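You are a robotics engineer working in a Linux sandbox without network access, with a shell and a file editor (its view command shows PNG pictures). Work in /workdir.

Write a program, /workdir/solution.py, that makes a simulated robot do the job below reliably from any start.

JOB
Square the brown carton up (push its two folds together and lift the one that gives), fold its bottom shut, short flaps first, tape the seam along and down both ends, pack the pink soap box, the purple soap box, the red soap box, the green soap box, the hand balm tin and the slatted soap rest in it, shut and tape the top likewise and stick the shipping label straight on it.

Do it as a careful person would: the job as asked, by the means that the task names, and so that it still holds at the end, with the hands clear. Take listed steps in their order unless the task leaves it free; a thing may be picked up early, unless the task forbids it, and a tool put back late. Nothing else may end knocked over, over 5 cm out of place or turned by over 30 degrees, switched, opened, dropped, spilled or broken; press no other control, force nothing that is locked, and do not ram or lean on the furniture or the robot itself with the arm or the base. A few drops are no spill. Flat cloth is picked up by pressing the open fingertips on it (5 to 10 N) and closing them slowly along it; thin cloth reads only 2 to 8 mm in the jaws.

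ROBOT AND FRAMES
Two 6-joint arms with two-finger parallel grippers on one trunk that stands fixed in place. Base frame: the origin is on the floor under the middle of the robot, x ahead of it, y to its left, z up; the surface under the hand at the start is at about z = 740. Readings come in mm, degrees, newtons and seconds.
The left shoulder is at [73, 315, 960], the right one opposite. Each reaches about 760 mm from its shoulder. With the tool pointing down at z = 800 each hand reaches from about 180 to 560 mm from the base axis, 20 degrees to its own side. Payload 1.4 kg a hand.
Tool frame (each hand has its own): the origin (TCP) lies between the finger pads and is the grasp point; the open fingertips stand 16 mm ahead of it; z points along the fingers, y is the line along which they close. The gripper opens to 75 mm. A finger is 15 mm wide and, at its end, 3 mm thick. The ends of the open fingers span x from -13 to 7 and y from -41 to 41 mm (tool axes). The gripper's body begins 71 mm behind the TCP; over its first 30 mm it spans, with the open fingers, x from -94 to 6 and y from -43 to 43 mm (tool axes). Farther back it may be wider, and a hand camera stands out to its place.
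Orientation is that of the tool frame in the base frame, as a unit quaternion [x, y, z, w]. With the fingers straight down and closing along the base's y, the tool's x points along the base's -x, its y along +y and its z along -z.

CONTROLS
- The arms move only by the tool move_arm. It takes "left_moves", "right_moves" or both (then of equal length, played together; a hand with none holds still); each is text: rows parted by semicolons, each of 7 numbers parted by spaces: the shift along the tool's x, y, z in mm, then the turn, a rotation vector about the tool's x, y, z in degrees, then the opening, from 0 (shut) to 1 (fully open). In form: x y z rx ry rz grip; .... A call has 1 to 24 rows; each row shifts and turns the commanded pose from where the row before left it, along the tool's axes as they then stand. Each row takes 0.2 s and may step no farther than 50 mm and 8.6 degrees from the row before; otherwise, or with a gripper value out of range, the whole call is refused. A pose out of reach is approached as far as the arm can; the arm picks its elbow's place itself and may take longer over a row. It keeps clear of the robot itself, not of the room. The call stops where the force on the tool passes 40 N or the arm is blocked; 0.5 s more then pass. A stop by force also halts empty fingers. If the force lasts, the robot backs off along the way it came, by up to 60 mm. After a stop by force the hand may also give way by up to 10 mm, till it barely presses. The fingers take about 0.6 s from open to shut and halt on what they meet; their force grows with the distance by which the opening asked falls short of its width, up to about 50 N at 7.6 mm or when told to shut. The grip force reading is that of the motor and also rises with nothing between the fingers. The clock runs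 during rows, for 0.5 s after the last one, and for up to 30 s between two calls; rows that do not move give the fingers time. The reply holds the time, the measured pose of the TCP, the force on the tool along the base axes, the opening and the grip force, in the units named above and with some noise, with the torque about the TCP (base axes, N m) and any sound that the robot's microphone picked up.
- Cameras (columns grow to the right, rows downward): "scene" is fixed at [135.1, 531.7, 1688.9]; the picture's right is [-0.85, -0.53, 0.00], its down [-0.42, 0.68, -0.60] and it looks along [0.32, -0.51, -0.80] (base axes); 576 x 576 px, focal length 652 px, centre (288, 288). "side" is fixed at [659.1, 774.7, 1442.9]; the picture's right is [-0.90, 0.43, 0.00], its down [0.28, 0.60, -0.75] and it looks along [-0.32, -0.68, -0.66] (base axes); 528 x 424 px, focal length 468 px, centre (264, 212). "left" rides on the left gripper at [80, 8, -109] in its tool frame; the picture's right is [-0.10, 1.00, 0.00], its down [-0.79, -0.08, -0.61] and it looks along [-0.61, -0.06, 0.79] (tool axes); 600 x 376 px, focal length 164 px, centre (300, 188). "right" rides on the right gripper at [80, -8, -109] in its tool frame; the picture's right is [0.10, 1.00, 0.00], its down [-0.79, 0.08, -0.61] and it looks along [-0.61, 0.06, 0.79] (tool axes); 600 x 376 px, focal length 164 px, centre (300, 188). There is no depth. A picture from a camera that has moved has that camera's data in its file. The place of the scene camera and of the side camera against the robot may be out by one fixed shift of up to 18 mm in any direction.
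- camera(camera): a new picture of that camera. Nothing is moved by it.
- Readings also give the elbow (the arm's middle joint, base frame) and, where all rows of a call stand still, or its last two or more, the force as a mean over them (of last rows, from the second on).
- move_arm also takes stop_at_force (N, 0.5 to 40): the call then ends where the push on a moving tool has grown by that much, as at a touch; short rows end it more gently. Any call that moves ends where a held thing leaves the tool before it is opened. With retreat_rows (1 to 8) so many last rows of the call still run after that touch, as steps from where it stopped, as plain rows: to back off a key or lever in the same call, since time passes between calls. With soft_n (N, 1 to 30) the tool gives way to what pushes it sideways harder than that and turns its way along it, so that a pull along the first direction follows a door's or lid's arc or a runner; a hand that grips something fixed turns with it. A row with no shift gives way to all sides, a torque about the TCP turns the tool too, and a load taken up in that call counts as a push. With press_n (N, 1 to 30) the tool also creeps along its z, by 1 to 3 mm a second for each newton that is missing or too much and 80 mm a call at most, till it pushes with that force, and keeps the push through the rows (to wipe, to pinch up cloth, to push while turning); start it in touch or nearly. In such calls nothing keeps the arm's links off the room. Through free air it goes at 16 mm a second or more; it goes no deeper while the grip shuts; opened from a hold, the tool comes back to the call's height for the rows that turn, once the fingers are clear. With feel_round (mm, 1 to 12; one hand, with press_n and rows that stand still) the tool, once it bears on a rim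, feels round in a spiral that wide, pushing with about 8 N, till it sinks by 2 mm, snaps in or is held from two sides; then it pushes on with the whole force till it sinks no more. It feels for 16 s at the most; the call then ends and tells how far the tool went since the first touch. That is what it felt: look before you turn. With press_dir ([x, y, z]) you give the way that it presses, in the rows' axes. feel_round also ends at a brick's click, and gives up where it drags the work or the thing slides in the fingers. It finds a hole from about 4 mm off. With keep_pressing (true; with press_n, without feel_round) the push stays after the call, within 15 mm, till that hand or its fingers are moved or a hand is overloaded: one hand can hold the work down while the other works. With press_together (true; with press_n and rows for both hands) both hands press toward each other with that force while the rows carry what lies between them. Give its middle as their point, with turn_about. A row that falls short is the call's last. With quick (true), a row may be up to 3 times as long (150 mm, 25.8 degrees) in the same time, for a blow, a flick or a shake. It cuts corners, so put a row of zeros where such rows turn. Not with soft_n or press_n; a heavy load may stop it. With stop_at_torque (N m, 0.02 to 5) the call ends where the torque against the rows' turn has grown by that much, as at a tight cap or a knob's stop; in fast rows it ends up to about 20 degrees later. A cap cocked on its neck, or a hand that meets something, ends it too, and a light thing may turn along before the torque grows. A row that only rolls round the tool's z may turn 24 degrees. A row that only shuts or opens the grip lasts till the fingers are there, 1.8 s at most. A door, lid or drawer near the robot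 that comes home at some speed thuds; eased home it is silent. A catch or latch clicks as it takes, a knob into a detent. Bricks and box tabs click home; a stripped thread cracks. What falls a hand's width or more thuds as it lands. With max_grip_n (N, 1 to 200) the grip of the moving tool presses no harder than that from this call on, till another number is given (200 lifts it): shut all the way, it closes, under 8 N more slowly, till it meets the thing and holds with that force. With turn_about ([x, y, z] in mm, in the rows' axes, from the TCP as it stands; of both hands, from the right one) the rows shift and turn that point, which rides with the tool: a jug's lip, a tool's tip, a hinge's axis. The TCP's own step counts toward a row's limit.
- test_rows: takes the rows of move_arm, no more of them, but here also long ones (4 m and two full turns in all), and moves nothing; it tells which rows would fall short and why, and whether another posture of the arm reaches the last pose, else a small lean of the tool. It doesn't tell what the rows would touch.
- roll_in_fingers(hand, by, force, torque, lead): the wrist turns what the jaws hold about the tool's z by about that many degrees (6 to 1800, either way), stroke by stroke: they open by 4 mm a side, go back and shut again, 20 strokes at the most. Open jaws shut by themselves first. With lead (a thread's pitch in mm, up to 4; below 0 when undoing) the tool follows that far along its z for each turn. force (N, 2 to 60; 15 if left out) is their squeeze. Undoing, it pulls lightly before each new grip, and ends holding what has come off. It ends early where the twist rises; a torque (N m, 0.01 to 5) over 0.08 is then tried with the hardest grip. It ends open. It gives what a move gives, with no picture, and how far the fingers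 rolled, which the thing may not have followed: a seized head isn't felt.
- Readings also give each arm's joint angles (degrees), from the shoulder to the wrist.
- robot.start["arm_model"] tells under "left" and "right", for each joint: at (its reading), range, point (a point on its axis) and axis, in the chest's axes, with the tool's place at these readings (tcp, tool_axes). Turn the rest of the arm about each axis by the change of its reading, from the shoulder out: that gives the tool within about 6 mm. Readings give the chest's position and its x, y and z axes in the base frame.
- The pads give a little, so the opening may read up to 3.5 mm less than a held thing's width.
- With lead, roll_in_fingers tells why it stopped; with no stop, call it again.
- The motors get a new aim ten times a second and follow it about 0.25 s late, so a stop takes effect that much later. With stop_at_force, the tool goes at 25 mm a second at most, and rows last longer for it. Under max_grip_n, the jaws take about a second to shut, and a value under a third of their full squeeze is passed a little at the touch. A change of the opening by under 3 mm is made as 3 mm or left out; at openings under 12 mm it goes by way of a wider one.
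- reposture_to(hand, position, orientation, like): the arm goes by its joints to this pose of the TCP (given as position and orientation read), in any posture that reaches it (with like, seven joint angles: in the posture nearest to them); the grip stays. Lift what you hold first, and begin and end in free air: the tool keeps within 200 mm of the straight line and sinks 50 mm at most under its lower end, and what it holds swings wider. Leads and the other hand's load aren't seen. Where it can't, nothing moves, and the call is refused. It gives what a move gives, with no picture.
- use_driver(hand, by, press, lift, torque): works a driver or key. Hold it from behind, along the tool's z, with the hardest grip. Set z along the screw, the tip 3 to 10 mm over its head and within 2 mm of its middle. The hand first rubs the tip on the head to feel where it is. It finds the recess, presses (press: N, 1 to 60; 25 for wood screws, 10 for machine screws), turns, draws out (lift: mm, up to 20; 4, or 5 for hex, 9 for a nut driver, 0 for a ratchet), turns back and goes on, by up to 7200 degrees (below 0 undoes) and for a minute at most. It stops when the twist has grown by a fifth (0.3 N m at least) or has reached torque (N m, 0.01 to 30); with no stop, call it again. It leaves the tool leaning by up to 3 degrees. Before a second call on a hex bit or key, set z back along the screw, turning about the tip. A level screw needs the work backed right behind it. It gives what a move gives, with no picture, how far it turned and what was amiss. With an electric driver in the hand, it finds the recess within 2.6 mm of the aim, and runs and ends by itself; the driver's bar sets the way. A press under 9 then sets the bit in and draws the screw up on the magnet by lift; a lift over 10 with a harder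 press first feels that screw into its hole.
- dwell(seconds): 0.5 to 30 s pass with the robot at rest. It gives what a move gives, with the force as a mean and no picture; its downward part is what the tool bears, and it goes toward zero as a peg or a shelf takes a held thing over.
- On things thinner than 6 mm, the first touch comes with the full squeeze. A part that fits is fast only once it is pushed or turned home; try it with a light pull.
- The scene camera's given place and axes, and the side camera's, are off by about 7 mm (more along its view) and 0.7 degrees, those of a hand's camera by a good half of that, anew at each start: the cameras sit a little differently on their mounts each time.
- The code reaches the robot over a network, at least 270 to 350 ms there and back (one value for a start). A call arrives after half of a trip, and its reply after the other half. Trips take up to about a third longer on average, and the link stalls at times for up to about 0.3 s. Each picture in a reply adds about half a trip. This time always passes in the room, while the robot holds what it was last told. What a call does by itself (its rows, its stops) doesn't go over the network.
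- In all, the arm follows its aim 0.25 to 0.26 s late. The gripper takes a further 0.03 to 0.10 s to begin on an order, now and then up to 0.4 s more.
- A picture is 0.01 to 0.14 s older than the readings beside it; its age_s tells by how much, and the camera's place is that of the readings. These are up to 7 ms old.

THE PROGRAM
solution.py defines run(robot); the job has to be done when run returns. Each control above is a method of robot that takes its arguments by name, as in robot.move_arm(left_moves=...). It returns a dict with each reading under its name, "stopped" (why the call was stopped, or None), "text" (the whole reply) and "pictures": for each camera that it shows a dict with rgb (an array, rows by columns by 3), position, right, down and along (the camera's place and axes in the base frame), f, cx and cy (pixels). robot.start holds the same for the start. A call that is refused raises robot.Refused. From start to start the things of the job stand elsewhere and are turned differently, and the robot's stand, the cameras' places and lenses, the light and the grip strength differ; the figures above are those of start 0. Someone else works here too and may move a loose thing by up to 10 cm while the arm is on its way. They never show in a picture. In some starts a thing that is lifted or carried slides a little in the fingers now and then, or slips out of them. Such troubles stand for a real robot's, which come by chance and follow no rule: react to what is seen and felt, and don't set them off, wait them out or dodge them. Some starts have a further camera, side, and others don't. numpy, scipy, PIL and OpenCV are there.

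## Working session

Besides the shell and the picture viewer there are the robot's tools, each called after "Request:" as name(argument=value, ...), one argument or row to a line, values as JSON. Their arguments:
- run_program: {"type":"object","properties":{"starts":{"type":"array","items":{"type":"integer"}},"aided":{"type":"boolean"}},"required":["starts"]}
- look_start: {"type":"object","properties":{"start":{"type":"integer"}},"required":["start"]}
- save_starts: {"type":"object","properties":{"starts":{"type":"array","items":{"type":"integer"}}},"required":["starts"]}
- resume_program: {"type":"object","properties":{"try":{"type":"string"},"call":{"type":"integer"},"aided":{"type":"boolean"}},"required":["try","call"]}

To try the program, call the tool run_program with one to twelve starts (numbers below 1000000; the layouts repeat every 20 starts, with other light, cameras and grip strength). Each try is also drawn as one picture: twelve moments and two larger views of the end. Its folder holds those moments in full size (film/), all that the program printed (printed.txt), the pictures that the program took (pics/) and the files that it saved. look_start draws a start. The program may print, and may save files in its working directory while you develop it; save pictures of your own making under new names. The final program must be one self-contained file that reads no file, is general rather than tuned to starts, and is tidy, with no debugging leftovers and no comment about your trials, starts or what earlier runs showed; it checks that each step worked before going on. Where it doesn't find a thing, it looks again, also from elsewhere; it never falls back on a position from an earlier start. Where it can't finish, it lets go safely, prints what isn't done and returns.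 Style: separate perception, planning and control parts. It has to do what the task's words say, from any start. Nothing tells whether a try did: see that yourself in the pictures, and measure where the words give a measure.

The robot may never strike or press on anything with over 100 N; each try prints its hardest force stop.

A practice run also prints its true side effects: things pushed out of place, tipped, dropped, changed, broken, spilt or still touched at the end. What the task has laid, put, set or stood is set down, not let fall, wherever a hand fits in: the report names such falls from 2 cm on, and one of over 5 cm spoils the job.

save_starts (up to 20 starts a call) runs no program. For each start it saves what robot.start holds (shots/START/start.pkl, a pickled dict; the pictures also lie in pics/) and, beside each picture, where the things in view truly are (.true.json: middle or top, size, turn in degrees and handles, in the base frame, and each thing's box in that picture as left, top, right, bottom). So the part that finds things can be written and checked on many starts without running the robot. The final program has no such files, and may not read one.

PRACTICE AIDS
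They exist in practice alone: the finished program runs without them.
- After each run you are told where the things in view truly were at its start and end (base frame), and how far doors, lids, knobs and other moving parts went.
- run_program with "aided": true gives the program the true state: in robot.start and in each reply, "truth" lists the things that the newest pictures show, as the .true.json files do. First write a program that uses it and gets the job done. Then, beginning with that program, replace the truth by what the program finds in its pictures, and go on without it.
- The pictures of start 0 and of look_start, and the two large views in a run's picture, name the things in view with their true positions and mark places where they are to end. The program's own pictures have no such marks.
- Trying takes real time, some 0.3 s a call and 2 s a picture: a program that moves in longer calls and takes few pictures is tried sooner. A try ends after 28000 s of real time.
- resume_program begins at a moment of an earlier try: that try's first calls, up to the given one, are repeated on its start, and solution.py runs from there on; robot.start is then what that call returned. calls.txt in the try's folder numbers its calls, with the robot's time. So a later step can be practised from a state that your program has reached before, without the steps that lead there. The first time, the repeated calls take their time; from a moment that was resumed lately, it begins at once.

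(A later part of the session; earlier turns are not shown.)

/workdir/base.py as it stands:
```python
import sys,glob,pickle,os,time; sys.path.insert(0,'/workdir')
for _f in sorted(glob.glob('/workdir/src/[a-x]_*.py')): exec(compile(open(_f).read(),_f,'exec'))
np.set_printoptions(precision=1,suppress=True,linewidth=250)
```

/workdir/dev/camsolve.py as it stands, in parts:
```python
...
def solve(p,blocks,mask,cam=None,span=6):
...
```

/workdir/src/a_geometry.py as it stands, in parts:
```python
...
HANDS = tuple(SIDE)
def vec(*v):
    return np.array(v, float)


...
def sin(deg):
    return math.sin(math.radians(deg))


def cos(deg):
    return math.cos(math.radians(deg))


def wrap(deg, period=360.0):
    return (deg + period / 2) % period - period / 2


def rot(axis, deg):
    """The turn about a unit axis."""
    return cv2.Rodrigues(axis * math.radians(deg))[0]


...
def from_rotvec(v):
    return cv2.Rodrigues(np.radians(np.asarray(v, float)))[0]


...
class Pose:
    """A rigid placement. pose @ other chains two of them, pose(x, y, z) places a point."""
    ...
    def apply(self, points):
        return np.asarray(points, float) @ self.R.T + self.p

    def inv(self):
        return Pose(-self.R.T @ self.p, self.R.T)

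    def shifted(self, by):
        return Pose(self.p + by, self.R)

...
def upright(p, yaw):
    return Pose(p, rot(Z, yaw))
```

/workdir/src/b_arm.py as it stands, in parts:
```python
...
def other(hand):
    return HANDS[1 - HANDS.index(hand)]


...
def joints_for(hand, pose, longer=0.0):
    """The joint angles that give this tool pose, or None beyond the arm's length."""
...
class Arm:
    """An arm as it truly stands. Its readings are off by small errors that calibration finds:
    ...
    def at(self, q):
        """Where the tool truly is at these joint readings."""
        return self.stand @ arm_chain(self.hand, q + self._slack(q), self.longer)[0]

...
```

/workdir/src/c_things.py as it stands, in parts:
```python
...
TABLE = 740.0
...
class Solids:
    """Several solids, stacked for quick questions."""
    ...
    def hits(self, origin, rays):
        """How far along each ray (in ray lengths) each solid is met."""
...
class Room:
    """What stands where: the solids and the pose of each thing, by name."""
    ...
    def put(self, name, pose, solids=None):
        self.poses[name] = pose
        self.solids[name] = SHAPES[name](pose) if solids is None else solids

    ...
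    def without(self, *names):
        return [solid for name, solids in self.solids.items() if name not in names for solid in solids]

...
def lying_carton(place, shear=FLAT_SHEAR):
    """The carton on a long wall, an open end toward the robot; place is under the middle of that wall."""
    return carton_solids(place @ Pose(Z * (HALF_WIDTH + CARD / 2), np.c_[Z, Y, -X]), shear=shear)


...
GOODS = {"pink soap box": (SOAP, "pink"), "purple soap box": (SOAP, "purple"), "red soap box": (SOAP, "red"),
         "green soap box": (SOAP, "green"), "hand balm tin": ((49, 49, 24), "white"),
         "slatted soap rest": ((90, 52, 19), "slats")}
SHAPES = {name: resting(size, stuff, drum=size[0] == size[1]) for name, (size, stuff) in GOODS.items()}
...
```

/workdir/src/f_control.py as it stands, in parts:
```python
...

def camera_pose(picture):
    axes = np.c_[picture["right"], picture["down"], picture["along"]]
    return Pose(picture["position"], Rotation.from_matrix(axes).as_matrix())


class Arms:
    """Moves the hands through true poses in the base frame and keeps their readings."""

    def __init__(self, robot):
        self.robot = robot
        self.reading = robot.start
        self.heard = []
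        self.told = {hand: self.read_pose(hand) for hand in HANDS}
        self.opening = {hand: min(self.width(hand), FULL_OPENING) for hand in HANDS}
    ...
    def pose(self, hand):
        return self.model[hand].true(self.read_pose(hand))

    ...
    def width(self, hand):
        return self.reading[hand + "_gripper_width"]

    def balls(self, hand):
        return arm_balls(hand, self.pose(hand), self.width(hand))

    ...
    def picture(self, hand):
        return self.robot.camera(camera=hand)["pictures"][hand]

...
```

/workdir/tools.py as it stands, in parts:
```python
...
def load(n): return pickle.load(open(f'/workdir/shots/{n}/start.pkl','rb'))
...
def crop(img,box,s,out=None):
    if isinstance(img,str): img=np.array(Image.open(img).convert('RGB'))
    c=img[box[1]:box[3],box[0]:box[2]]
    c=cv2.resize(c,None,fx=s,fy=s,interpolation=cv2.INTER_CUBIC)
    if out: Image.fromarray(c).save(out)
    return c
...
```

```bash
cd /workdir
cat > src/d_vision.py <<'E'
# --------------------------------------------------------------------------------------
# Perception: pictures
# --------------------------------------------------------------------------------------
# How stuff looks once the table is made grey: hue and its range, then the limits of saturation and of brightness
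LOOKS = {"card": (35, 16, 0.2, 0.72, 0.25, 9), "wood": (32, 16, 0.38, 1.1, 0.1, 0.95),
         "slats": (32, 14, 0.4, 0.9, 0.62, 9), "tape": (34, 12, 0.66, 1.1, 0.3, 9),
         "pink": (345, 22, 0.14, 0.58, 0.5, 9), "red": (0, 18, 0.55, 1.1, 0.25, 9),
         "purple": (268, 30, 0.17, 1.1, 0.2, 9), "green": (130, 40, 0.16, 1.1, 0.2, 9),
         "white": (0, 360, -1, 0.2, 0.95, 9), "dark": (0, 360, -1, 1.1, -1, 0.36),
         "table": (0, 360, -1, 0.12, 0.45, 1.35)}


def likeness(hsv, stuff):
    """From 0 to 1: how much these colours look like the stuff."""
    hue, hue_range, least_sat, most_sat, least_value, most_value = LOOKS[stuff]
    h, s, v = np.moveaxis(hsv, -1, 0)
    room = ((hue_range - np.abs(wrap(h - hue))) / 8, (s - least_sat) / 0.1, (most_sat - s) / 0.1,
            (v - least_value) / 0.15, (most_value - v) / 0.15)
    return np.clip(functools.reduce(np.minimum, room) + 0.5, 0, 1)


def sample(image, pixels, outside=None):
    grid = pixels.astype(np.float32).reshape(len(pixels), -1, 2)
    border = cv2.BORDER_REPLICATE if outside is None else cv2.BORDER_CONSTANT
    values = cv2.remap(image, grid, None, cv2.INTER_LINEAR, borderMode=border, borderValue=outside or 0)
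    return values.reshape(*pixels.shape[:-1], *image.shape[2:])


class View:
    """A hand camera's picture, with the posture it was taken in and the parts that the robot hides."""

    def __init__(self, picture, arm, opening, other_arm, grey=None):
        self.hand, self.opening, self.other_arm = arm.hand, opening, other_arm
        self.rgb = cv2.GaussianBlur(picture["rgb"], (0, 0), 0.6)
        self.focal, self.centre = picture["f"], vec(picture["cx"], picture["cy"]) - 0.5
        self.joints = joints_for(arm.hand, camera_pose(picture) @ arm.given_mount.inv())
        self.set_arm(arm)
        self.grey = self._table_colour() if grey is None else grey

    def set_arm(self, arm):
        self.tool = arm.at(self.joints)
        self.camera = self.tool @ arm.mount
        self.hidden = np.zeros(self.rgb.shape[:2], np.uint8)
        parts = [list(itertools.product((-94, 8), (-48, 48), (-62, -125)))]
        for side in (1, -1):
            inner = side * self.opening / 2
            finger = ((7, 4, 17), (-13, 4, 17), (8, 12, -20), (8, 29, -50), (8, 29, -65), (-94, 29, -55))
            parts.append([(x, inner + side * y, z) for x, out, z in finger for y in (0, out)])
        for corners in parts:
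            cv2.fillConvexPoly(self.hidden, cv2.convexHull(np.int32(self.project(self.tool.apply(corners)))), 1)
        for *centre, radius in self.other_arm:
            depth = self.depth(vec(*centre))
            if depth > 30:
                size = 1.2 * radius * self.focal * np.linalg.norm(centre - self.camera.p) / depth ** 2
                cv2.circle(self.hidden, tuple(np.int32(self.project(vec(*centre)))), int(min(size, 200)), 1, -1)
        self.hidden = cv2.dilate(self.hidden, np.ones((9, 9), np.uint8))

    def depth(self, points):
        return (points - self.camera.p) @ self.camera.R[:, 2]

    def project(self, points):
        local = (points - self.camera.p) @ self.camera.R
        return local[..., :2] / np.maximum(local[..., 2:], 1) * self.focal + self.centre

    def rays(self, pixels):
        return np.c_[(pixels - self.centre) / self.focal, np.ones(len(pixels))] @ self.camera.R.T

    def shows(self, pixels):
        return sample(self.hidden, pixels, outside=1) == 0

    def colours(self, pixels=None):
        """Hue, saturation and brightness against the table's, at these pixels or all over."""
        rgb = self.rgb if pixels is None else sample(self.rgb, pixels)
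        return cv2.cvtColor((rgb / self.grey).astype(np.float32), cv2.COLOR_RGB2HSV)

    def _table_colour(self):
        """The table is the bluest of what fills much of the view down."""
        spots = np.stack(np.meshgrid(np.arange(300, 560, 4.0), np.arange(-450, 450, 4.0), [TABLE]), -1)[:, :, 0]
        pixels = self.project(spots)
        rgb = sample(self.rgb, pixels)[self.shows(pixels)].astype(float) + 1
        rgb = rgb[rgb.min(axis=1) > 50]
        warmth = rgb[:, :2].sum(axis=1) / rgb[:, 2]
        low, high = np.percentile(warmth, (8, 35))
        return np.median(rgb[(warmth >= low) & (warmth <= high)], axis=0)


# --------------------------------------------------------------------------------------
# Perception: fitting solids to pictures
# --------------------------------------------------------------------------------------
def rim_points(solid, eye, spacing):
    """Points on a solid's outline as seen from eye, the edges' directions, and ways out of the solid (all local)."""
    half = solid.size / 2
    if solid.drum:
        angles = np.linspace(0, 2 * np.pi, max(8, int(2 * np.pi * half[0] / spacing)), endpoint=False)
        out = np.c_[np.cos(angles), np.sin(angles), 0 * angles]
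        near_side = out @ eye > half[0]
        height = np.where(near_side, -1, 1) * np.sign(eye[2]) * half[2]
        return out * half[0] + np.outer(height, Z), np.cross(Z, out), out + np.outer(np.sign(height), Z)
    points, ways, outs = [], [], []
    for a, (j, k) in enumerate(((1, 2), (2, 0), (0, 1))):
        for sj, sk in itertools.product((1, -1), repeat=2):
            if solid.size[a] > 12 and (eye[j] * sj > half[j]) != (eye[k] * sk > half[k]):
                count = max(2, int(solid.size[a] / spacing))
                out = np.zeros((count, 3))
                out[:, j], out[:, k] = sj, sk
                edge = out * half
                edge[:, a] = ((np.arange(count) + 0.5) / count - 0.5) * (solid.size[a] - 4)
                points.append(edge)
                ways.append(np.tile(np.eye(3)[a], (count, 1)))
                outs.append(out)
    return [np.vstack(part) if part else np.zeros((0, 3)) for part in (points, ways, outs)]


def outline(view, solids, others, spacing=4.0):
    """Where the view should show the solids' borders against other stuff:
    the points, the outward normals in the picture, and the numbers of their solids."""
    parts = []
    for i, solid in enumerate(solids):
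        if solid.stuff:
            eye = solid.pose.inv().apply(view.camera.p)
            points, ways, outs = rim_points(solid, eye, spacing * max(100, np.linalg.norm(eye)) / view.focal)
            R = solid.pose.R.T
            parts.append(np.c_[solid.pose.apply(points), ways @ R, outs @ R, np.full(len(points), i)])
    rows = np.vstack(parts)
    if len(rows):
        rows = rows[(view.depth(rows[:, :3]) > 25) & view.shows(view.project(rows[:, :3]))]
    if not len(rows):
        return np.zeros((0, 3)), np.zeros((0, 2)), np.zeros(0, int)
    points, pixels = rows[:, :3], view.project(rows[:, :3])
    normals = (view.project(points + rows[:, 3:6]) - pixels)[:, ::-1] * (1, -1)
    normals *= np.sign(((view.project(points + rows[:, 6:9]) - pixels) * normals).sum(axis=1))[:, None]
    normals /= np.linalg.norm(normals, axis=1)[:, None] + 1e-9
    everything, owners = Solids(solids + others), rows[:, 9].astype(int)
    stuffs = np.array([solid.stuff or "" for solid in solids + others] + [""])
    beyond = everything.hits(view.camera.p, view.rays(pixels + 1.5 * normals))
    behind = stuffs[np.where(np.isfinite(beyond.min(axis=0)), beyond.argmin(axis=0), -1)]
    before = everything.hits(view.camera.p, points - view.camera.p)
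    before[owners, np.arange(len(owners))] = np.inf
    keep = (before.min(axis=0) > 0.985) & (behind != stuffs[owners])
    return points[keep], normals[keep], owners[keep]


def match_edges(view, pixels, normals, stuffs, reach):
    """How far along each normal the stuff truly ends, and how plainly (0 to 1)."""
    steps = np.arange(-reach - 2, reach + 2.01, 0.5)
    line = pixels[:, None] + steps[None, :, None] * normals[:, None]
    lab = cv2.cvtColor(sample(view.rgb, line).astype(np.float32) / 255, cv2.COLOR_RGB2Lab) * (0.6, 1, 1)
    change = np.linalg.norm(lab[:, 5:-3] - lab[:, 3:-5], axis=2) * view.shows(line[:, 4:-4])
    hsv, like = view.colours(line), np.zeros(line.shape[:2])
    for stuff in set(stuffs):
        like[stuffs == stuff] = likeness(hsv[stuffs == stuff], stuff)
    inside, outside = np.maximum(like[:, :-8], like[:, 2:-6]), like[:, 8:]
    steps, rows = steps[4:-4], np.arange(len(pixels))
    merit = change * (0.1 + inside) * (1.3 - outside) * np.exp(-0.5 * (steps / reach) ** 2)
    best = np.clip(merit.argmax(axis=1), 1, len(steps) - 2)
    for _ in range(2):
        rise = np.sign(change[rows, best + 1] - change[rows, best - 1]).astype(int)
        best = np.clip(best + rise * (change[rows, best + rise] > change[rows, best]), 1, len(steps) - 2)
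    a, b, c = (change[rows, best + i] for i in (-1, 0, 1))
    between = np.clip(0.5 * (a - c) / np.minimum(a - 2 * b + c, -1e-6), -1, 1)
    return steps[best] + 0.5 * between, np.clip(b / 4, 0, 1) * np.clip(0.2 + inside[rows, best], 0, 1)


def twists(poses, moved):
    """The small motions (turn in radians, shift at the origin) that take poses to moved."""
    turn = Rotation.from_matrix([b.R @ a.R.T for a, b in zip(poses, moved)]).as_rotvec()
    shift = np.array([b.p - a.p for a, b in zip(poses, moved)])
    return np.c_[turn, shift - np.cross(turn, [a.p for a in poses])]


class Fit:
    """Adjusts a model's numbers till its outline lies on the views' edges.
    model(numbers) gives the views' camera poses and the solids; spread says how far each number may be off."""

    EDGE_NOISE = 2.0  # pixels, as neighbouring points err alike
    CAMERA_PLAY = vec(0.002, 0.002, 0.002, 0.6, 0.6, 0.6)  # radians and mm

    def __init__(self, views, model, usual, spread, others, reaches, start=None, play=1.0):
        self.views, self.model, self.others = views, model, others
        usual, spread = np.array(usual, float), np.array(spread, float)
        count = len(usual)
        scale = np.r_[spread, np.tile(self.CAMERA_PLAY * play, len(views))]
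        off = np.zeros(len(scale))
        off[:count] = 0 if start is None else (start - usual) / spread
        cameras, solids = model(usual + spread * off[:count])
        poses = cameras + [solid.pose for solid in solids]
        motions = []
        for change in np.diag(spread) * 0.01:
            cameras, solids = model(usual + spread * off[:count] + change)
            motions.append(twists(poses, cameras + [solid.pose for solid in solids]) * 100)
        self.motions = np.stack(motions, axis=2)
        for reach in reaches:
            slopes, misses, plain = self._measure(off * scale, count, reach, scale)
            step = np.zeros(len(off))
            for softness in (reach / 2, reach / 3, reach / 4, reach / 5):
                weights = plain / (1 + ((misses - slopes @ step) / max(softness, 0.6)) ** 2) / self.EDGE_NOISE ** 2
                normal = slopes.T @ (slopes * weights[:, None]) + np.eye(len(off))
                step = np.linalg.solve(normal, slopes.T @ (weights * misses) - off)
            off += step
        self.numbers = usual + spread * off[:count]
        self.doubt = spread * np.sqrt(np.diag(np.linalg.inv(normal))[:count])
        self.agrees = (np.abs(misses - slopes @ step) < 1.2) & (plain > 0.5)
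        self.share = self.agrees.sum() / max(len(self.agrees), 15)

    def _measure(self, values, count, reach, scale):
        cameras, solids = self.model(values[:count])
        stuffs = np.array([solid.stuff or "" for solid in solids])
        slopes, misses, plain, self.marks = [np.zeros((0, len(values)))], [[]], [[]], []
        for i, (view, camera) in enumerate(zip(self.views, cameras)):
            own = slice(count + 6 * i, count + 6 * i + 6)
            kept, view.camera = view.camera, Pose(camera.p + values[own][3:],
                                                  from_rotvec(np.degrees(values[own][:3])) @ camera.R)
            points, normals, owners = outline(view, solids, self.others)
            if len(points):
                pixels = view.project(points)
                miss, how = match_edges(view, pixels, normals, stuffs[owners], reach)
                across = np.c_[normals * view.focal, -((pixels - view.centre) * normals).sum(axis=1)]
                pull = across @ view.camera.R.T / view.depth(points)[:, None]
                slope = np.zeros((len(points), len(values)))
                motion = self.motions[len(cameras) + owners] - self.motions[i]
                slope[:, :count] = np.einsum("ni,nik->nk", np.c_[np.cross(points, pull), pull], motion)
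                slope[:, own] = -np.c_[np.cross(points - view.camera.p, pull), pull] * scale[own]
                slopes.append(slope)
                misses.append(miss)
                plain.append(how)
                self.marks.append((i, pixels, owners))
            view.camera = kept
        return np.vstack(slopes), np.concatenate(misses), np.concatenate(plain)


def nudged(pose, numbers):
    """The pose shifted by (x, y) and turned about the upright by the third number."""
    return Pose(pose.p + (*numbers[:2], 0), rot(Z, numbers[2]) @ pose.R)


def search(views, shape, guess, span, turns, step, others=()):
    """Tries a shape at places round the guess. Gives the best pose, and by how much its stuff lies
    more inside its outline than outside (0 to 1)."""
    line = np.arange(-span, span + 0.1, step)
    shifts = np.stack(np.meshgrid(line, line, [0.0]), axis=-1).reshape(-1, 3)
    scores, counts = np.zeros((2, len(turns), len(shifts)))
    stuffs = np.array([solid.stuff or "" for solid in shape(guess)])
    for view in views:
        hsv = view.colours()
        maps = {stuff: np.where(view.hidden, np.nan, cv2.GaussianBlur(likeness(hsv, stuff), (0, 0), 1)).astype(np.float32)
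                for stuff in set(stuffs) - {""}}
        mask, view.hidden = view.hidden, np.zeros_like(view.hidden)
        for i, turn in enumerate(turns):
            points, normals, owners = outline(view, shape(nudged(guess, (0, 0, turn))), list(others), 2.5 * step)
            for stuff, like in maps.items():
                own = stuffs[owners] == stuff
                if own.any():
                    pixels = view.project(points[own] + shifts[:, None])
                    aside = normals[own] * np.maximum(0.8 * step * view.focal / view.depth(points[own]), 1.5)[:, None]
                    contrast = sample(like, pixels - aside, np.nan) - sample(like, pixels + aside, np.nan)
                    scores[i] += np.nansum(contrast, axis=1)
                    counts[i] += 0.35 * own.sum() + 0.65 * np.isfinite(contrast).sum(axis=1)
        view.hidden = mask
    scores /= np.maximum(counts, 6)
    i, j = np.unravel_index(scores.argmax(), scores.shape)
    return nudged(guess, (*shifts[j, :2], turns[i])), scores[i, j]


E
python3 - <<'E'
import re
s=open('/workdir/src/f_control.py').read()
i=s.index('def camera_pose'); j=s.index('class Arms')
fn=s[i:j]; open('/workdir/src/f_control.py','w').write(s[:i]+s[j:])
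v=open('/workdir/src/d_vision.py').read(); open('/workdir/src/d_vision.py','w').write(v.replace('class View:',fn+'class View:'))
E
cat > dev/tv.py <<'E'
exec(open('/workdir/base.py').read())
from tools import grid
def true_poses(T):
    o={}
    for n in GOODS:
        if n in T: t=T[n]; o[n]=upright((*t['centre'][:2],t['foot_top_z'][0]),t['yaw']+(0 if 'rest' in n else 90))
    for n,k in(('goods board','order board'),('tool board','packing tool board')):
        if k in T: o[n]=upright((*T[k]['centre'][:2],740),T[k]['yaw']+90)
    if 'shipping label' in T: t=T['shipping label']; o['feeder']=upright(t['centre'],t['yaw']+90)
    if 'red tape gun' in T: t=T['red tape gun']; o['gun']=upright(t['handles'][0],t['yaw'])
    if 'brown carton' in T: t=T['brown carton']; o['carton']=upright((*t['centre'][:2],740),t['yaw']+90)
    return o
def load_survey(d):
    S=pickle.load(open(d+'/survey.pkl','rb'))
    class R: start=S['start']
    a=Arms(R); views=[]; T={t['name']:t for t in S['start']['truth']}; grey={}
    for h,r,st in S['views']:
        a.reading=st; v=View(r['pictures'][h],a.model[h],a.width(h),a.balls(other(h)),grey.get(h)); grey[h]=v.grey; views.append(v); T.update({t['name']:t for t in r['truth']})
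    return a,views,true_poses(T),S
def draw(v,solids,others=[],col=(0,255,0),im=None,s=1):
    if im is None:
        im=v.rgb.copy(); im[cv2.Canny(v.hidden*255,1,1)>0]=(255,255,0); im=cv2.resize(im,None,fx=s,fy=s,interpolation=cv2.INTER_CUBIC)
    P,N,I=outline(v,solids,others)
    for u in v.project(P): cv2.circle(im,tuple(np.int32(((u+.5)*s-.5)*16)),12,col,-1,cv2.LINE_AA,4)
    return im
def err(a,b,per=360): return np.r_[a.p[:2]-b.p[:2],wrap(a.yaw-b.yaw,per)]
E
cat > tmp/t1.py <<'E'
exec(open('/workdir/dev/tv.py').read())
ims=[]
for d in sorted(glob.glob('runs/063_*')):
    a,V,T,S=load_survey(d); t0=time.time(); o=[]; F={}
    for n,v,g,sp,tu in(('carton',V[0],(370,50),160,range(-20,21,4)),('tool board',V[0],(440,-380),180,range(-28,29,4)),('goods board',V[7],(420,350),190,range(-90,90,5))):
        P,sc=search([v],SHAPES[n],upright((*g,740),0),sp,list(tu),8); o+=[n[:4],err(P,T[n],180),round(sc,2)]; F[n]=P
    print(d[9:],V[0].grey,V[7].grey,*o,round(time.time()-t0,1))
    if len(ims)<9: ims+=[draw(V[0 if len(ims)%2 else 7],sum([SHAPES[n](P) for n,P in F.items()],[]))]
grid(ims,3,'tmp/a.png')
E
python3 tmp/t1.py
```

```text
start21 [183. 186. 182.] [133. 137. 135.] cart [-33.  -1.   5.] 0.77 tool [ 2. 16.  5.] 0.65 good [ 15. -75.   1.] 0.48 0.4
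start22 [171. 171. 164.] [158. 160. 157.] cart [6. 0. 4.] 0.86 tool [-97. -19.   4.] 0.62 good [-10.   3.   1.] 0.5 0.3
start25 [166. 160. 152.] [189. 181. 171.] cart [-10.  -2.   4.] 0.65 tool [-132.   21.    2.] 0.57 good [-12.   0.   2.] 0.34 0.3
start26 [172. 179. 178.] [180. 183. 177.] cart [-26. -39.   1.] 0.46 tool [-29. -24.   2.] 0.44 good [ -1. -14.   0.] 0.49 0.4
start29 [169. 162. 145.] [112. 108. 103.] cart [-1. 23.  3.] 0.49 tool [31. 30.  3.] 0.59 good [ -9. -16.   1.] 0.44 0.2
start3 [170. 172. 165.] [147. 147. 137.] cart [22. 22. -2.] 0.49 tool [ 8. 15. -3.] 0.48 good [-14.  72.   2.] 0.46 0.2
start31 [127. 131. 126.] [148. 150. 146.] cart [2. 9. 3.] 0.85 tool [25. 11.  1.] 0.49 good [22. -4.  0.] 0.43 0.3
start34 [186. 190. 194.] [177. 166. 163.] cart [ 3. -4. -1.] 0.84 tool [-2. -2.  3.] 0.41 good [ 6. -7. -2.] 0.37 0.2
start36 [184. 178. 169.] [168. 161. 151.] cart [-17. -39.  -1.] 0.53 tool [-16. -14.   3.] 0.34 good [-116.   28.    0.] 0.35 0.3
start37 [178. 169. 157.] [167. 163. 149.] cart [-14.  -1.   2.] 0.59 tool [5. 9. 6.] 0.46 good [ 61. -11.  -2.] 0.47 0.2
start4 [182. 172. 161.] [155. 156. 158.] cart [14. 28.  0.] 0.43 tool [-124.   28.   -4.] 0.49 good [-9. 40. -3.] 0.38 0.2
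start7 [199. 200. 199.] [168. 165. 159.] cart [13. 15. -5.] 0.65 tool [-34.  13.  -7.] 0.41 good [-98. -24.   1.] 0.41 0.2
```

View /workdir/tmp/a.png

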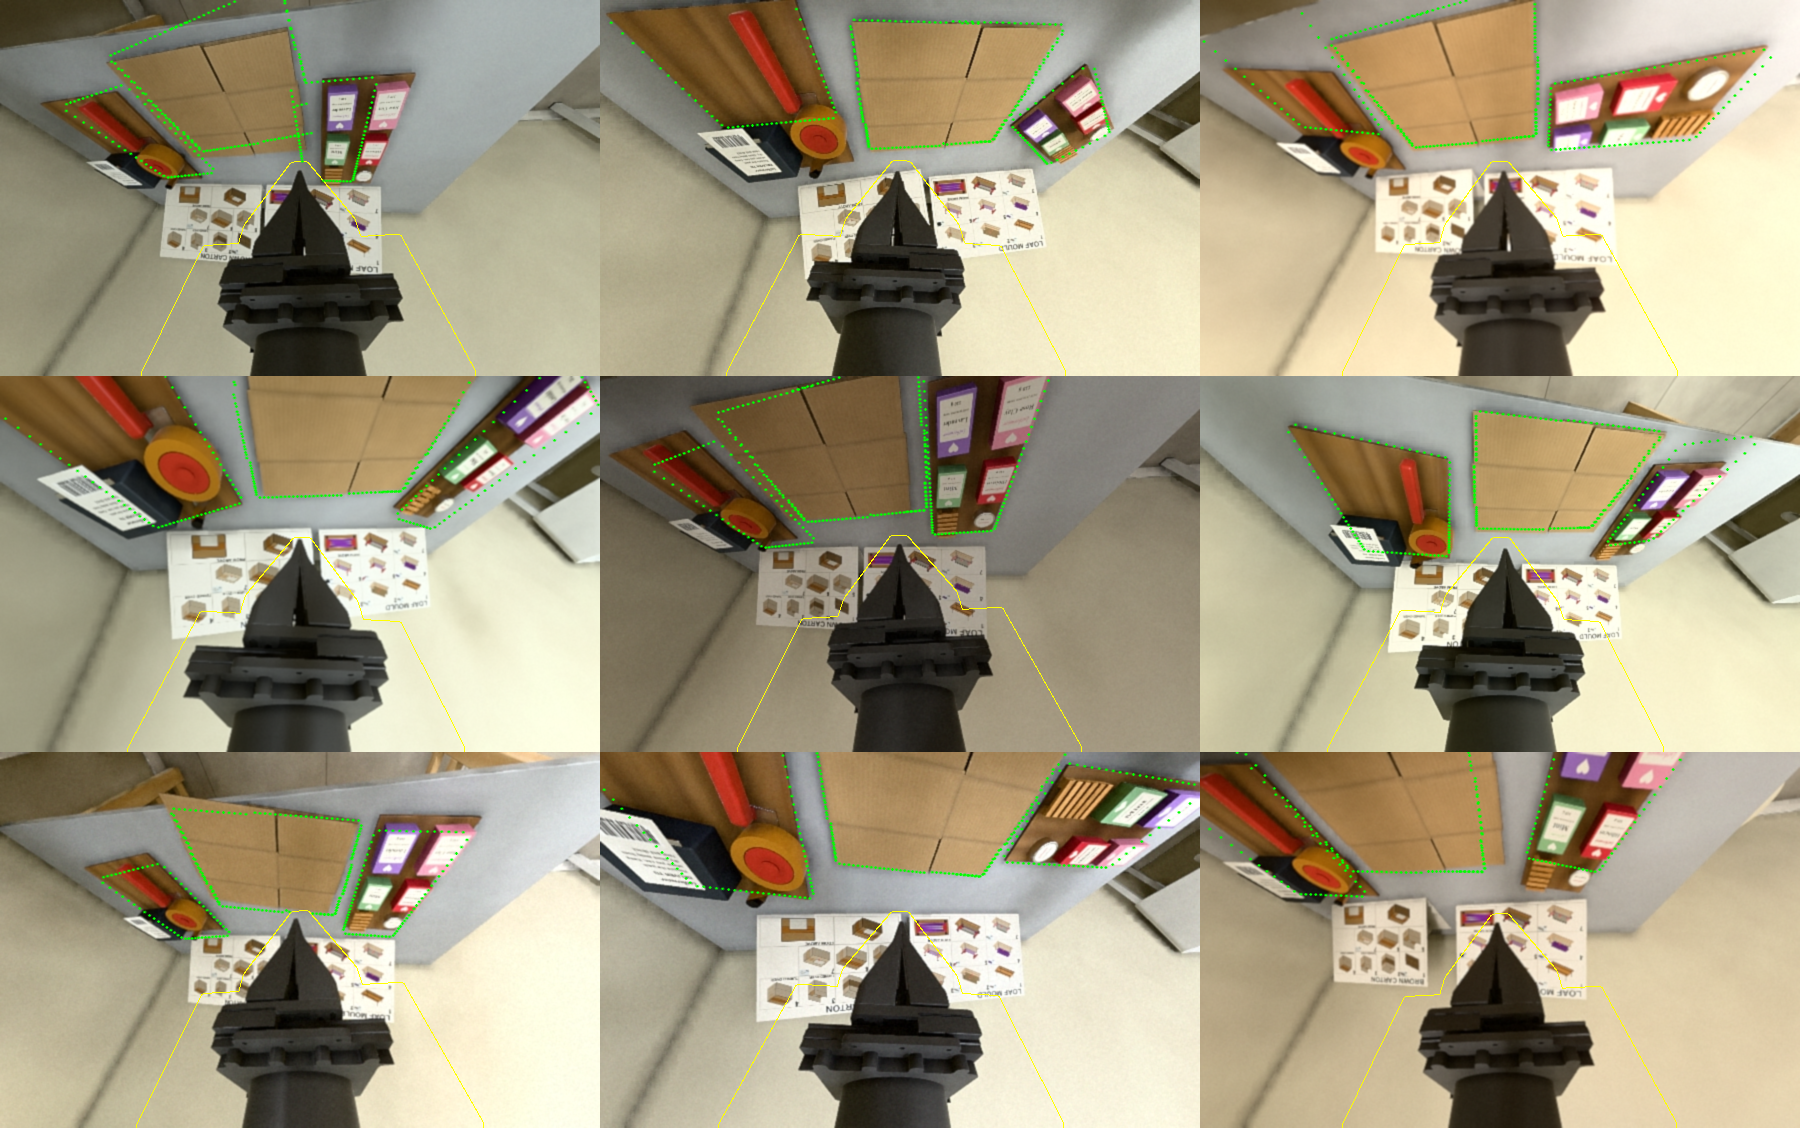

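```bash
cd /workdir; cat > src/d_vision2.py <<'E'
# --------------------------------------------------------------------------------------
# Perception: finding the things and the arms' errors
# --------------------------------------------------------------------------------------
FINE = (5, 3, 2, 2)


def calibrate(arms, views, poses, others, reaches):
    """Fits the arms' errors and the things' places to all views at once, and sets the views right."""
    count = len(Arm.SPREAD)

    def unpack(numbers):
        fitted = {hand: Arm(hand, arms[hand].given_mount, numbers[i * count:(i + 1) * count])
                  for i, hand in enumerate(HANDS)}
        return fitted, dict(zip(poses, map(nudged, poses.values(), numbers[2 * count:].reshape(-1, 3))))

    def model(numbers):
        fitted, places = unpack(numbers)
        return ([fitted[view.hand].at(view.joints) @ fitted[view.hand].mount for view in views],
                [solid for name, place in places.items() for solid in SHAPES[name](place)])

    spread = np.r_[Arm.SPREAD, Arm.SPREAD, np.tile((40, 40, 8), len(poses))]
    start = np.r_[arms["left"].errors, arms["right"].errors, np.zeros(3 * len(poses))]
    fit = Fit(views, model, 0 * spread, spread, others, reaches, start)
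    arms, poses = unpack(fit.numbers)
    for view in views:
        view.set_arm(arms[view.hand])
    return arms, poses, fit


def settle(views, shape, guess, others, reaches=FINE, more=(), more_spread=()):
    """Fits shape(pose, *more numbers) to the views from a near guess. Gives the pose and the fit."""
    cameras = [view.camera for view in views]
    fit = Fit(views, lambda numbers: (cameras, shape(nudged(guess, numbers), *numbers[3:])),
              (0, 0, 0, *more), (25, 25, 12, *more_spread), others, reaches)
    return nudged(guess, fit.numbers), fit


def nearest_views(views, point, count):
    def cost(view):
        seen = view.depth(point) > 50 and view.shows(view.project(point)[None])[0]
        ray = point - view.camera.p
        return np.linalg.norm(ray) ** 2 / max(-ray[2], 1) + (0 if seen else 1e4)

    return sorted(views, key=cost)[:count]


def find(views, shape, guess, span, turns, others, step=4.0):
    """Searches for a shape and fits it. Gives the pose and how well it agrees (0 to 1)."""
    pose, contrast = search(views, shape, guess, span, list(turns), step)
    pose, fit = settle(views, shape, pose, others)
    return pose, min(fit.share, 2 * contrast)


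def table_edge(views):
    """How far ahead the table begins."""
    xs, ys = np.arange(100, 400, 2.0), np.arange(-500, 500, 10.0)
    spots = np.stack(np.meshgrid(xs, ys, [TABLE], indexing="ij"), -1)[:, :, 0]
    table, seen = np.zeros((2, len(xs)))
    for view in views:
        pixels = view.project(spots)
        shown = view.shows(pixels) & (view.depth(spots) > 50)
        table += (likeness(view.colours(pixels), "table") * shown).sum(axis=1)
        seen += shown.sum(axis=1)
    return xs, table / np.maximum(seen, 1)


E
cat > tmp/t1.py <<'E'
exec(open('/workdir/dev/tv.py').read())
ims=[]; out={}
for d in sorted(glob.glob('runs/063_*')):
    a,V,T,S=load_survey(d); t0=time.time(); o=[]; room=Room(); oth=room.without('table')
    P,sc=search(V[:1],lying_carton,upright((370,50,740),0),160,list(range(-20,21,4)),8)
    arms,F,fit=calibrate(a.model,V[:1],{'carton':P},oth,(24,16,10,6)); o+=[round(fit.share,2)]
    arms,F,fit=calibrate(arms,V,F,oth,(24,16,10,6,4,3,2)); o+=[round(fit.share,2),err(F['carton'],T['carton']) if 'carton' in T else 0]
    per=[fit.agrees[sum(len(m[1]) for m in fit.marks[:i]):][:len(m[1])].mean() for i,m in enumerate(fit.marks)]
    print(d[9:],*o,np.array(per)*100//1,round(time.time()-t0,1))
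    out[d]=({h:arms[h].errors for h in HANDS},(F['carton'].p,F['carton'].R))
    if d[-2:] in('t3','29'):
        print(arms['left'].errors,arms['right'].errors,'\n',fit.doubt[:18])
        ims+=[crop(draw(V[i],lying_carton(F['carton']),oth,s=1),(0,0,600,260),1) for i in (1,2,3,4,5,6)]
grid(ims,3,'tmp/a.png'); pickle.dump(out,open('tmp/cal1.pkl','wb'))
E
python3 tmp/t1.py
```

```text
start21 0.98 0.96 [-2.9 -1.2 -0.3] [100.  87.  98.  96.  90.  99.  89.  98.  92.  95. 100.  98.  98.  95.] 1.4
start22 0.98 0.95 [-2.8 -0.8  0.1] [ 98.  87.  98.  85. 100.  99.  87.  96.  90.  98.  94. 100.  97.  92.] 0.9
start25 0.99 0.94 [-2.9 -1.   0. ] [ 99.  66.  98.  95.  95. 100.  88.  98.  93.  98.  93.  98.  93.  89.] 1.2
start26 0.99 0.93 [-2.2 -0.2  0.5] [100.  80. 100.  83. 100.  95.  84. 100.  93.  98.  93.  96.  99.  81.] 1.1
start29 0.99 0.94 [-1.3  0.2 -0.1] [100.  83.  98.  88.  96.  89.  87.  98.  88.  98.  94.  98.  97.  94.] 1.0
[-0.3  0.1 -0.1  0.7  2.   0.   0.   2.  -1.3 -0.2  0.1 -0.3  0.8  2.  -7.9 -0.2 -0.2 -0.2] [ 0.3  0.1  0.1  3.  -1.8  2.6 -0.1 -1.9  0.3  0.4  0.1 -0.3 -2.2 -1.7 -2.   0.2 -0.2 -0.1] 
 [0.2 0.3 0.3 0.4 0.1 0.3 2.1 1.9 1.7 0.2 0.2 0.9 0.9 0.9 0.8 0.1 0.2 0.2]Traceback (most recent call last):
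  File "/workdir/tmp/t1.py", line 13, in <module>
    ims+=[crop(draw(V[i],lying_carton(F['carton']),oth,s=1),(0,0,600,260),1) for i in (1,2,3,4,5,6)]
          ^^^^
NameError: name 'crop' is not defined
```

View /workdir/tmp/a.png

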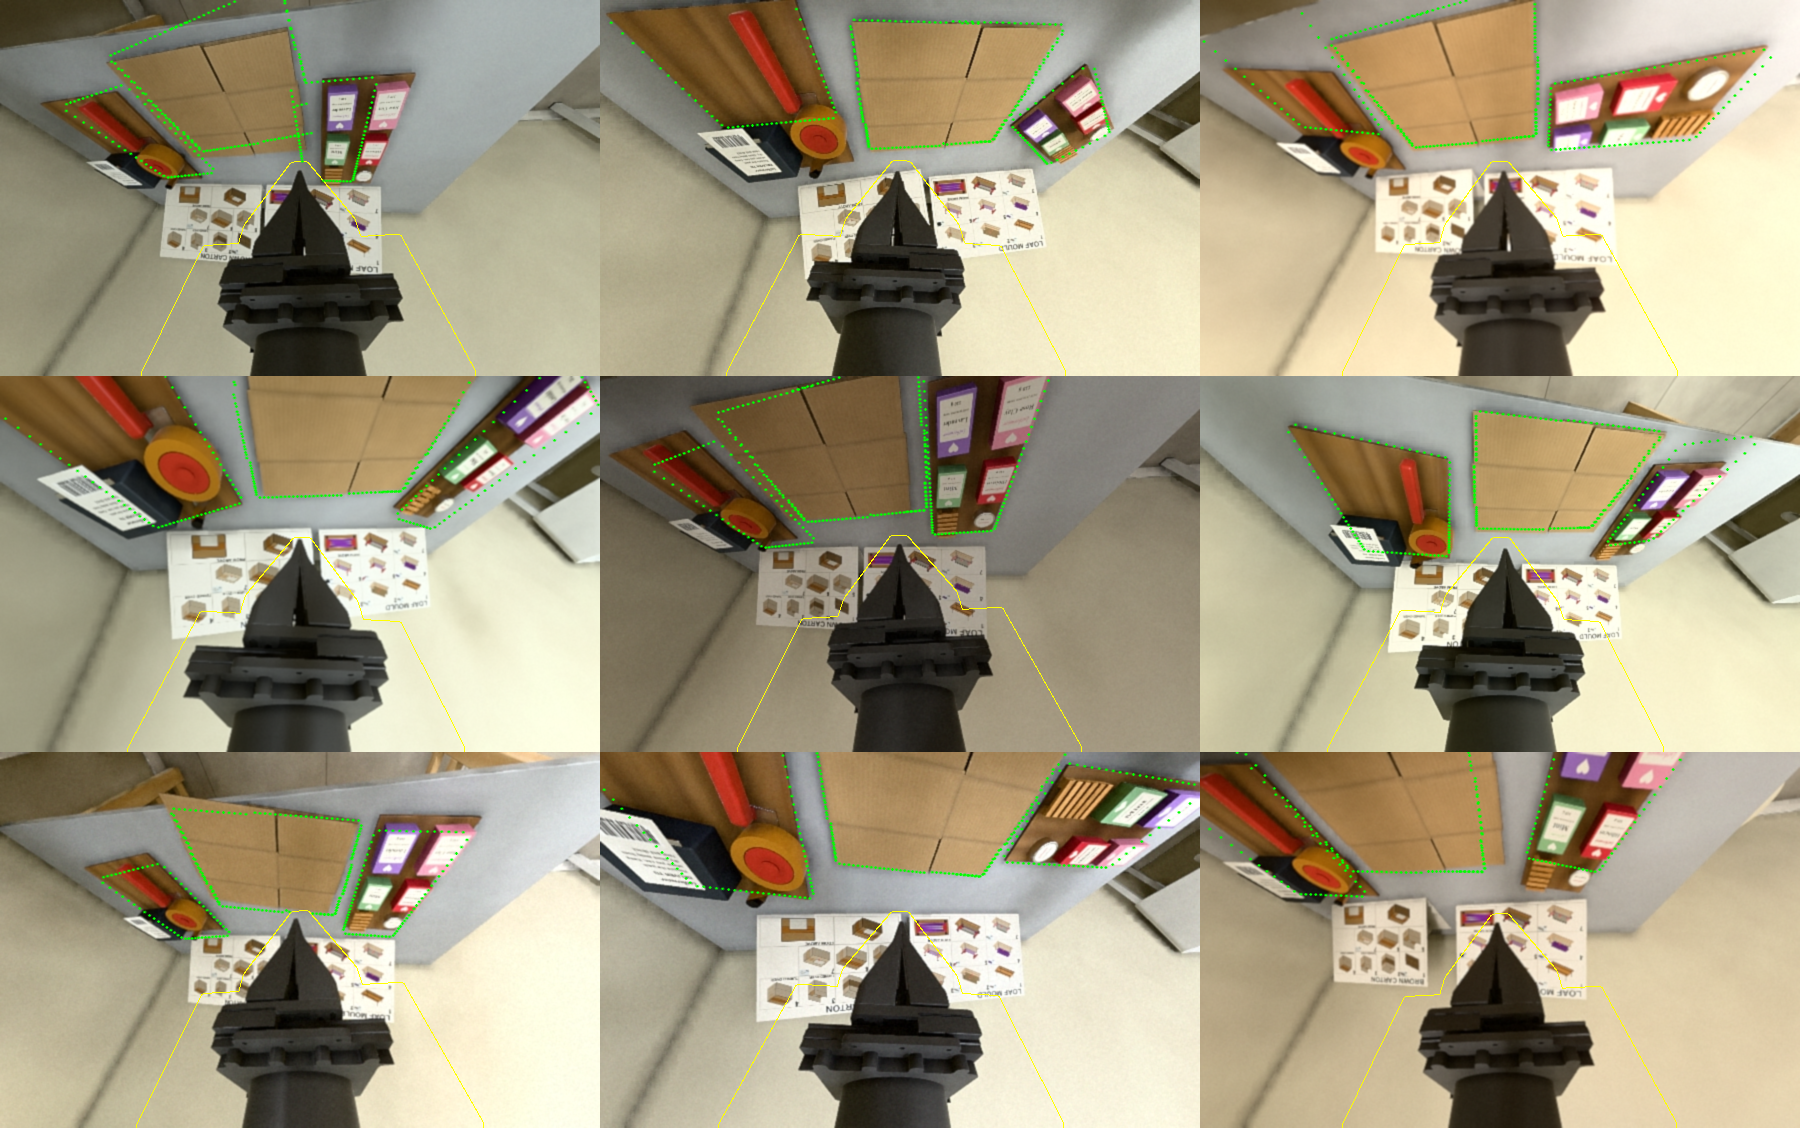

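```bash
cd /workdir; sed -i 's/from tools import grid/from tools import grid,crop/' dev/tv.py; cat > tmp/t1.py <<'E'
exec(open('/workdir/dev/tv.py').read())
ims=[]; out={}
for d in sorted(glob.glob('runs/063_*')):
    a,V,T,S=load_survey(d); t0=time.time(); o=[]; room=Room(); oth=room.without('table')
    P,sc=search(V[:1],lying_carton,upright((370,50,740),0),160,list(range(-20,21,4)),8)
    arms,F,fit=calibrate(a.model,V[:1],{'carton':P},oth,(24,16,10,6))
    arms,F,fit=calibrate(arms,V,F,oth,(24,16,10,6,4,3,2)); room.put('carton',F['carton'])
    def go(n,g,sp,tu,step,k=4,per=180):
        P,q=find(nearest_views(V,g.p,k),SHAPES[n],g,sp,tu,room.without('table',n),step); room.put(n,P); o.append(f"{n[:4]} {err(P,T[n],per if 'tin' not in n else .01)} {q:.2f}" if n in T else n)
    go('tool board',upright((440,-380,740),0),180,range(-30,31,3),6)
    go('goods board',upright((420,350,740),0),190,range(-90,90,3),6)
    B=room.poses['tool board']
    go('feeder',B.shifted(Z*86),160,range(-9,10,3),4)
    go('gun',B@Pose((-90,60,40)),120,range(-9,10,3),4)
    B=room.poses['goods board']
    for n in GOODS: go(n,B.shifted(Z*11),160,range(-90,90,10) if 'tin' not in n else [0],4)
    print(d[9:],*o,round(time.time()-t0,1))
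    out[d]=({h:arms[h].errors for h in HANDS},{n:(P.p,P.R) for n,P in room.poses.items()})
pickle.dump(out,open('tmp/cal1.pkl','wb'))
E
python3 tmp/t1.py
```

```text
start21 tool [-2.8 -2.1  0.1] 0.57 good [-2.3 -0.5  0.2] 0.64 feed [-5.1 -2.4 -0.6] 0.68 gun [-2.5 -1.2  1.6] 0.48 pink [-3.3  0.4  0.7] 0.72 purp [-3.   0.4  0.7] 0.99 red  [-3.9 -0.4  1.1] 0.92 gree [-3.5  0.5  0.7] 0.77 hand [ -66.4 -177.2   -0. ] 0.44 slat [-256.9   87.   -87.6] 0.34 7.3
start22 tool [-5.8 -2.6  0.1] 0.46 good [-1.6 -0.6  0.1] 0.47 feed [-3.4 -0.5 -0.6] 0.60 gun [-0.7 -0.8  2.2] 0.54 pink [-3.1 -0.3 -0. ] 0.92 purp [-3.  -0.8  0. ] 0.92 red  [-3.2 -0.9  0.2] 0.94 gree [-3.3 -1.   0.5] 0.79 hand [-52.6 -90.6   0. ] 0.00 slat [-6.  -2.5 -0.5] 0.62 7.2
start25 tool [-2.1 -2.8  0.5] 0.43 good [-0.8  0.6 -0.4] 0.47 feed [-3.3 -0.9  0.4] 0.55 gun [-0.5 -2.4  1.4] 0.43 pink [-2.8 -0.2 -0.3] 0.94 purp [-3.7 -0.9 -0.6] 0.79 red  [-2.4 -0.5 -0.3] 0.89 gree [-3.3 -0.6 -0.9] 0.65 hand [  6.2 -85.4   0. ] 0.00 slat [-22.7   0.3 -41. ] 0.28 7.9
start26 tool [-2.5 -3.1 -0.3] 0.46 good [-7.1  1.   0.6] 0.62 feed [-0.5 -2.1 -1.4] 0.51 gun [3.8 0.8 2.9] 0.69 pink [-5.3  0.3  0.2] 0.46 purp [-4.5 -0.3  0.8] 0.66 red  [-4.7  0.7  0.1] 0.84 gree [-3.9  0.3  0.6] 0.90 hand [-106.    21.9    0. ] 0.00 slat [-2.4  0.1  0.6] 0.59 6.8
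start29 tool [ 1.2 -0.6  0.7] 0.47 good [-3.3  1.1  0.5] 0.54 feed [-2.1  0.1 -0.3] 0.54 gun [0.6 1.5 2.8] 0.57 pink [-2.9 -0.3  0.6] 0.57 purp [-2.5  0.3  0.7] 0.70 red  [-2.8  0.4  0.7] 0.90 gree [-1.   1.   0.5] 0.89 hand [-106.5  -12.1    0. ] 0.00 slat [3.8 1.3 0. ] 0.59 7.7
start3 tool [-2.3 -1.1 -0.4] 0.54 good [-0.7  1.6 -0.2] 0.52 feed [ 6.4 -1.6 -0.9] 0.56 gun [-2.  -1.4  0.7] 0.53 pink [-2.   1.6 -0.4] 0.70 purp [-2.7  1.4 -0. ] 0.89 red  [-2.2  1.5  0.1] 0.89 gree [-3.1  1.7 -0.2] 0.79 hand [ -93.1 -100.4    0. ] 0.00 slat [10.4  3.1 -0.2] 0.71 8.0
start31 tool [ 2.  -0.9 -0.2] 0.60 good [0.6 1.9 0. ] 0.58 feed [ 8.9  0.3 -0.2] 0.60 gun [-1.7  1.2 -0. ] 0.44 pink [-1.   0.7 -0.1] 0.70 purp [-1.5  0.5  0.1] 0.98 red  [-0.3  1.6  0.2] 0.86 gree [-0.9  1.   0.1] 0.95 hand [-83.4   7.9   0. ] 0.00 slat [-5.7 27.7 85. ] 0.51 7.1
start34 tool [ 0.  -2.   0.4] 0.59 good [-3.1  0.4 -0.1] 0.58 feed [ 1.4 -1.4  0.5] 0.56 gun [ 5.2 -2.4  3.9] 0.65 pink [-4.  -0.4 -0.5] 0.87 purp [-2.7 -1.3 -0.2] 0.36 red  [-3.1  0.2 -0.2] 0.88 gree [-3.3 -0.3  0.1] 0.72 hand [-6.8  0.  -0. ] 0.41 slat [-2.3 -0.8  0.1] 0.55 6.6
start36 tool [-1.6 -3.4  0.1] 0.46 good [-10.2   0.9   0.5] 0.54 feed [ 1.9 -2.3 -1.2] 0.60 gun [ 3.6 -3.3  2.4] 0.70 pink [-6.5 -2.1  0.6] 0.49 purp [-5.8 -2.1  0.4] 0.82 red  [-6.1 -1.7  0.5] 0.85 gree [-5.5 -1.7  0.3] 0.82 hand [-111.6   21.9   -0. ] 0.00 slat [-5.3 -1.2  0.3] 0.66 7.3
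start37 tool [-3.7 -1.4  0.3] 0.50 good [-2.1  1.5  0.2] 0.64 feed [-4.  -1.1 -0.2] 0.65 gun [-0.5 -1.6  2.2] 0.54 pink [-1.6  0.7  0.1] 0.59 purp [-1.2  1.   0.4] 0.72 red  [-0.5  1.4  0.3] 0.89 gree [-1.2  1.5  0.2] 0.76 hand [-84.1 -93.7  -0. ] 0.00 slat [3.5 1.2 0.2] 0.59 7.9
start4 tool [-151.2   -2.1   -0.1] 0.52 good [-1.1  1.6 -0.4] 0.60 feed [-28.8  -0.8   0.4] 0.30 gun [-89.7  -1.5   0.1] 0.20 pink [-3.2 -2.1  0.7] 0.45 purp [-2.4 -3.6 -0.7] 0.42 red  [-5.6 -1.6 -0.3] 0.62 gree [-3.   0.1 -0.1] 0.66 hand [-115.2   85.2   -0. ] 0.13 slat [-22.   -6.9   0.4] 0.42 7.2
start7 tool [-2.1 -2.5  0.2] 0.55 good [-4.3  0.2  0.1] 0.67 feed [-2.2 -1.9 -0.3] 0.68 gun [ 0.9 -1.   2.7] 0.58 pink [-2.6 -0.4  0.1] 0.51 purp [-2.4 -0.1  0.2] 0.71 red  [-3.2  0.7  0.3] 0.84 gree [-3.2 -0.3  0.1] 0.84 hand [ -92.3 -105.8   -0. ] 0.00 slat [-0.   0.2 -0.1] 0.59 6.2
```

```bash
cd /workdir; cat >> dev/tv.py <<'E'
def calibrated(d):
    a,V,T,S=load_survey(d); E,F=pickle.load(open('/workdir/tmp/cal1.pkl','rb'))[d]
    for h in HANDS: a.model[h]=Arm(h,a.model[h].given_mount,E[h])
    for v in V: v.set_arm(a.model[v.hand])
    return a,V,T,{n:Pose(*P) for n,P in F.items()}
def top(v,F,z,xr,yr,s=2):
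    xs=np.arange(xr[0],xr[1],1/s); ys=np.arange(yr[1],yr[0],-1/s); P=F.apply(np.stack(np.meshgrid(xs,ys,[z]),-1)[:,:,0])
    im=cv2.remap(v.rgb,v.project(P).astype(np.float32),None,cv2.INTER_CUBIC)
    for x in range(int(np.ceil(xr[0]/20))*20,xr[1],20):
        for y in range(int(np.ceil(yr[0]/20))*20,yr[1],20): cv2.circle(im,(int((x-xr[0])*s),int((yr[1]-y)*s)),1+2*(x%100==0 and y%100==0),(0,255,255),-1)
    return im
E
cat > tmp/t2.py <<'E'
exec(open('/workdir/dev/tv.py').read())
ims=[]
for d in ('runs/063_start34','runs/063_start36'):
    a,V,T,F=calibrated(d); sh=F['carton'].p-T['carton'].p
    G=T['gun'].shifted(sh); vs=nearest_views(V,G(100,0,0),2)
    ims+=[top(vs[0],G,z,(-80,270),(-70,100),1.7) for z in (14,25)]
    L=T['feeder'].shifted(sh); ims+=[top(nearest_views(V,L.p,1)[0],L,0,(-100,250),(-85,85),1.7)]
for d in ('runs/063_start34','runs/063_start36','runs/063_start7'):
    a,V,T,F=calibrated(d); sh=F['carton'].p-T['carton'].p
    R=T['slatted soap rest'].shifted(sh); N=T['hand balm tin'].shifted(sh)
    ims+=[np.hstack([top(nearest_views(V,R.p,1)[0],R,19,(-60,60),(-55,55),2.5),top(nearest_views(V,N.p,1)[0],N,24,(-55,55),(-55,55),2.5)])]
grid(ims,3,'tmp/a.png')
E
python3 tmp/t2.py
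```

```text
(no output)
```

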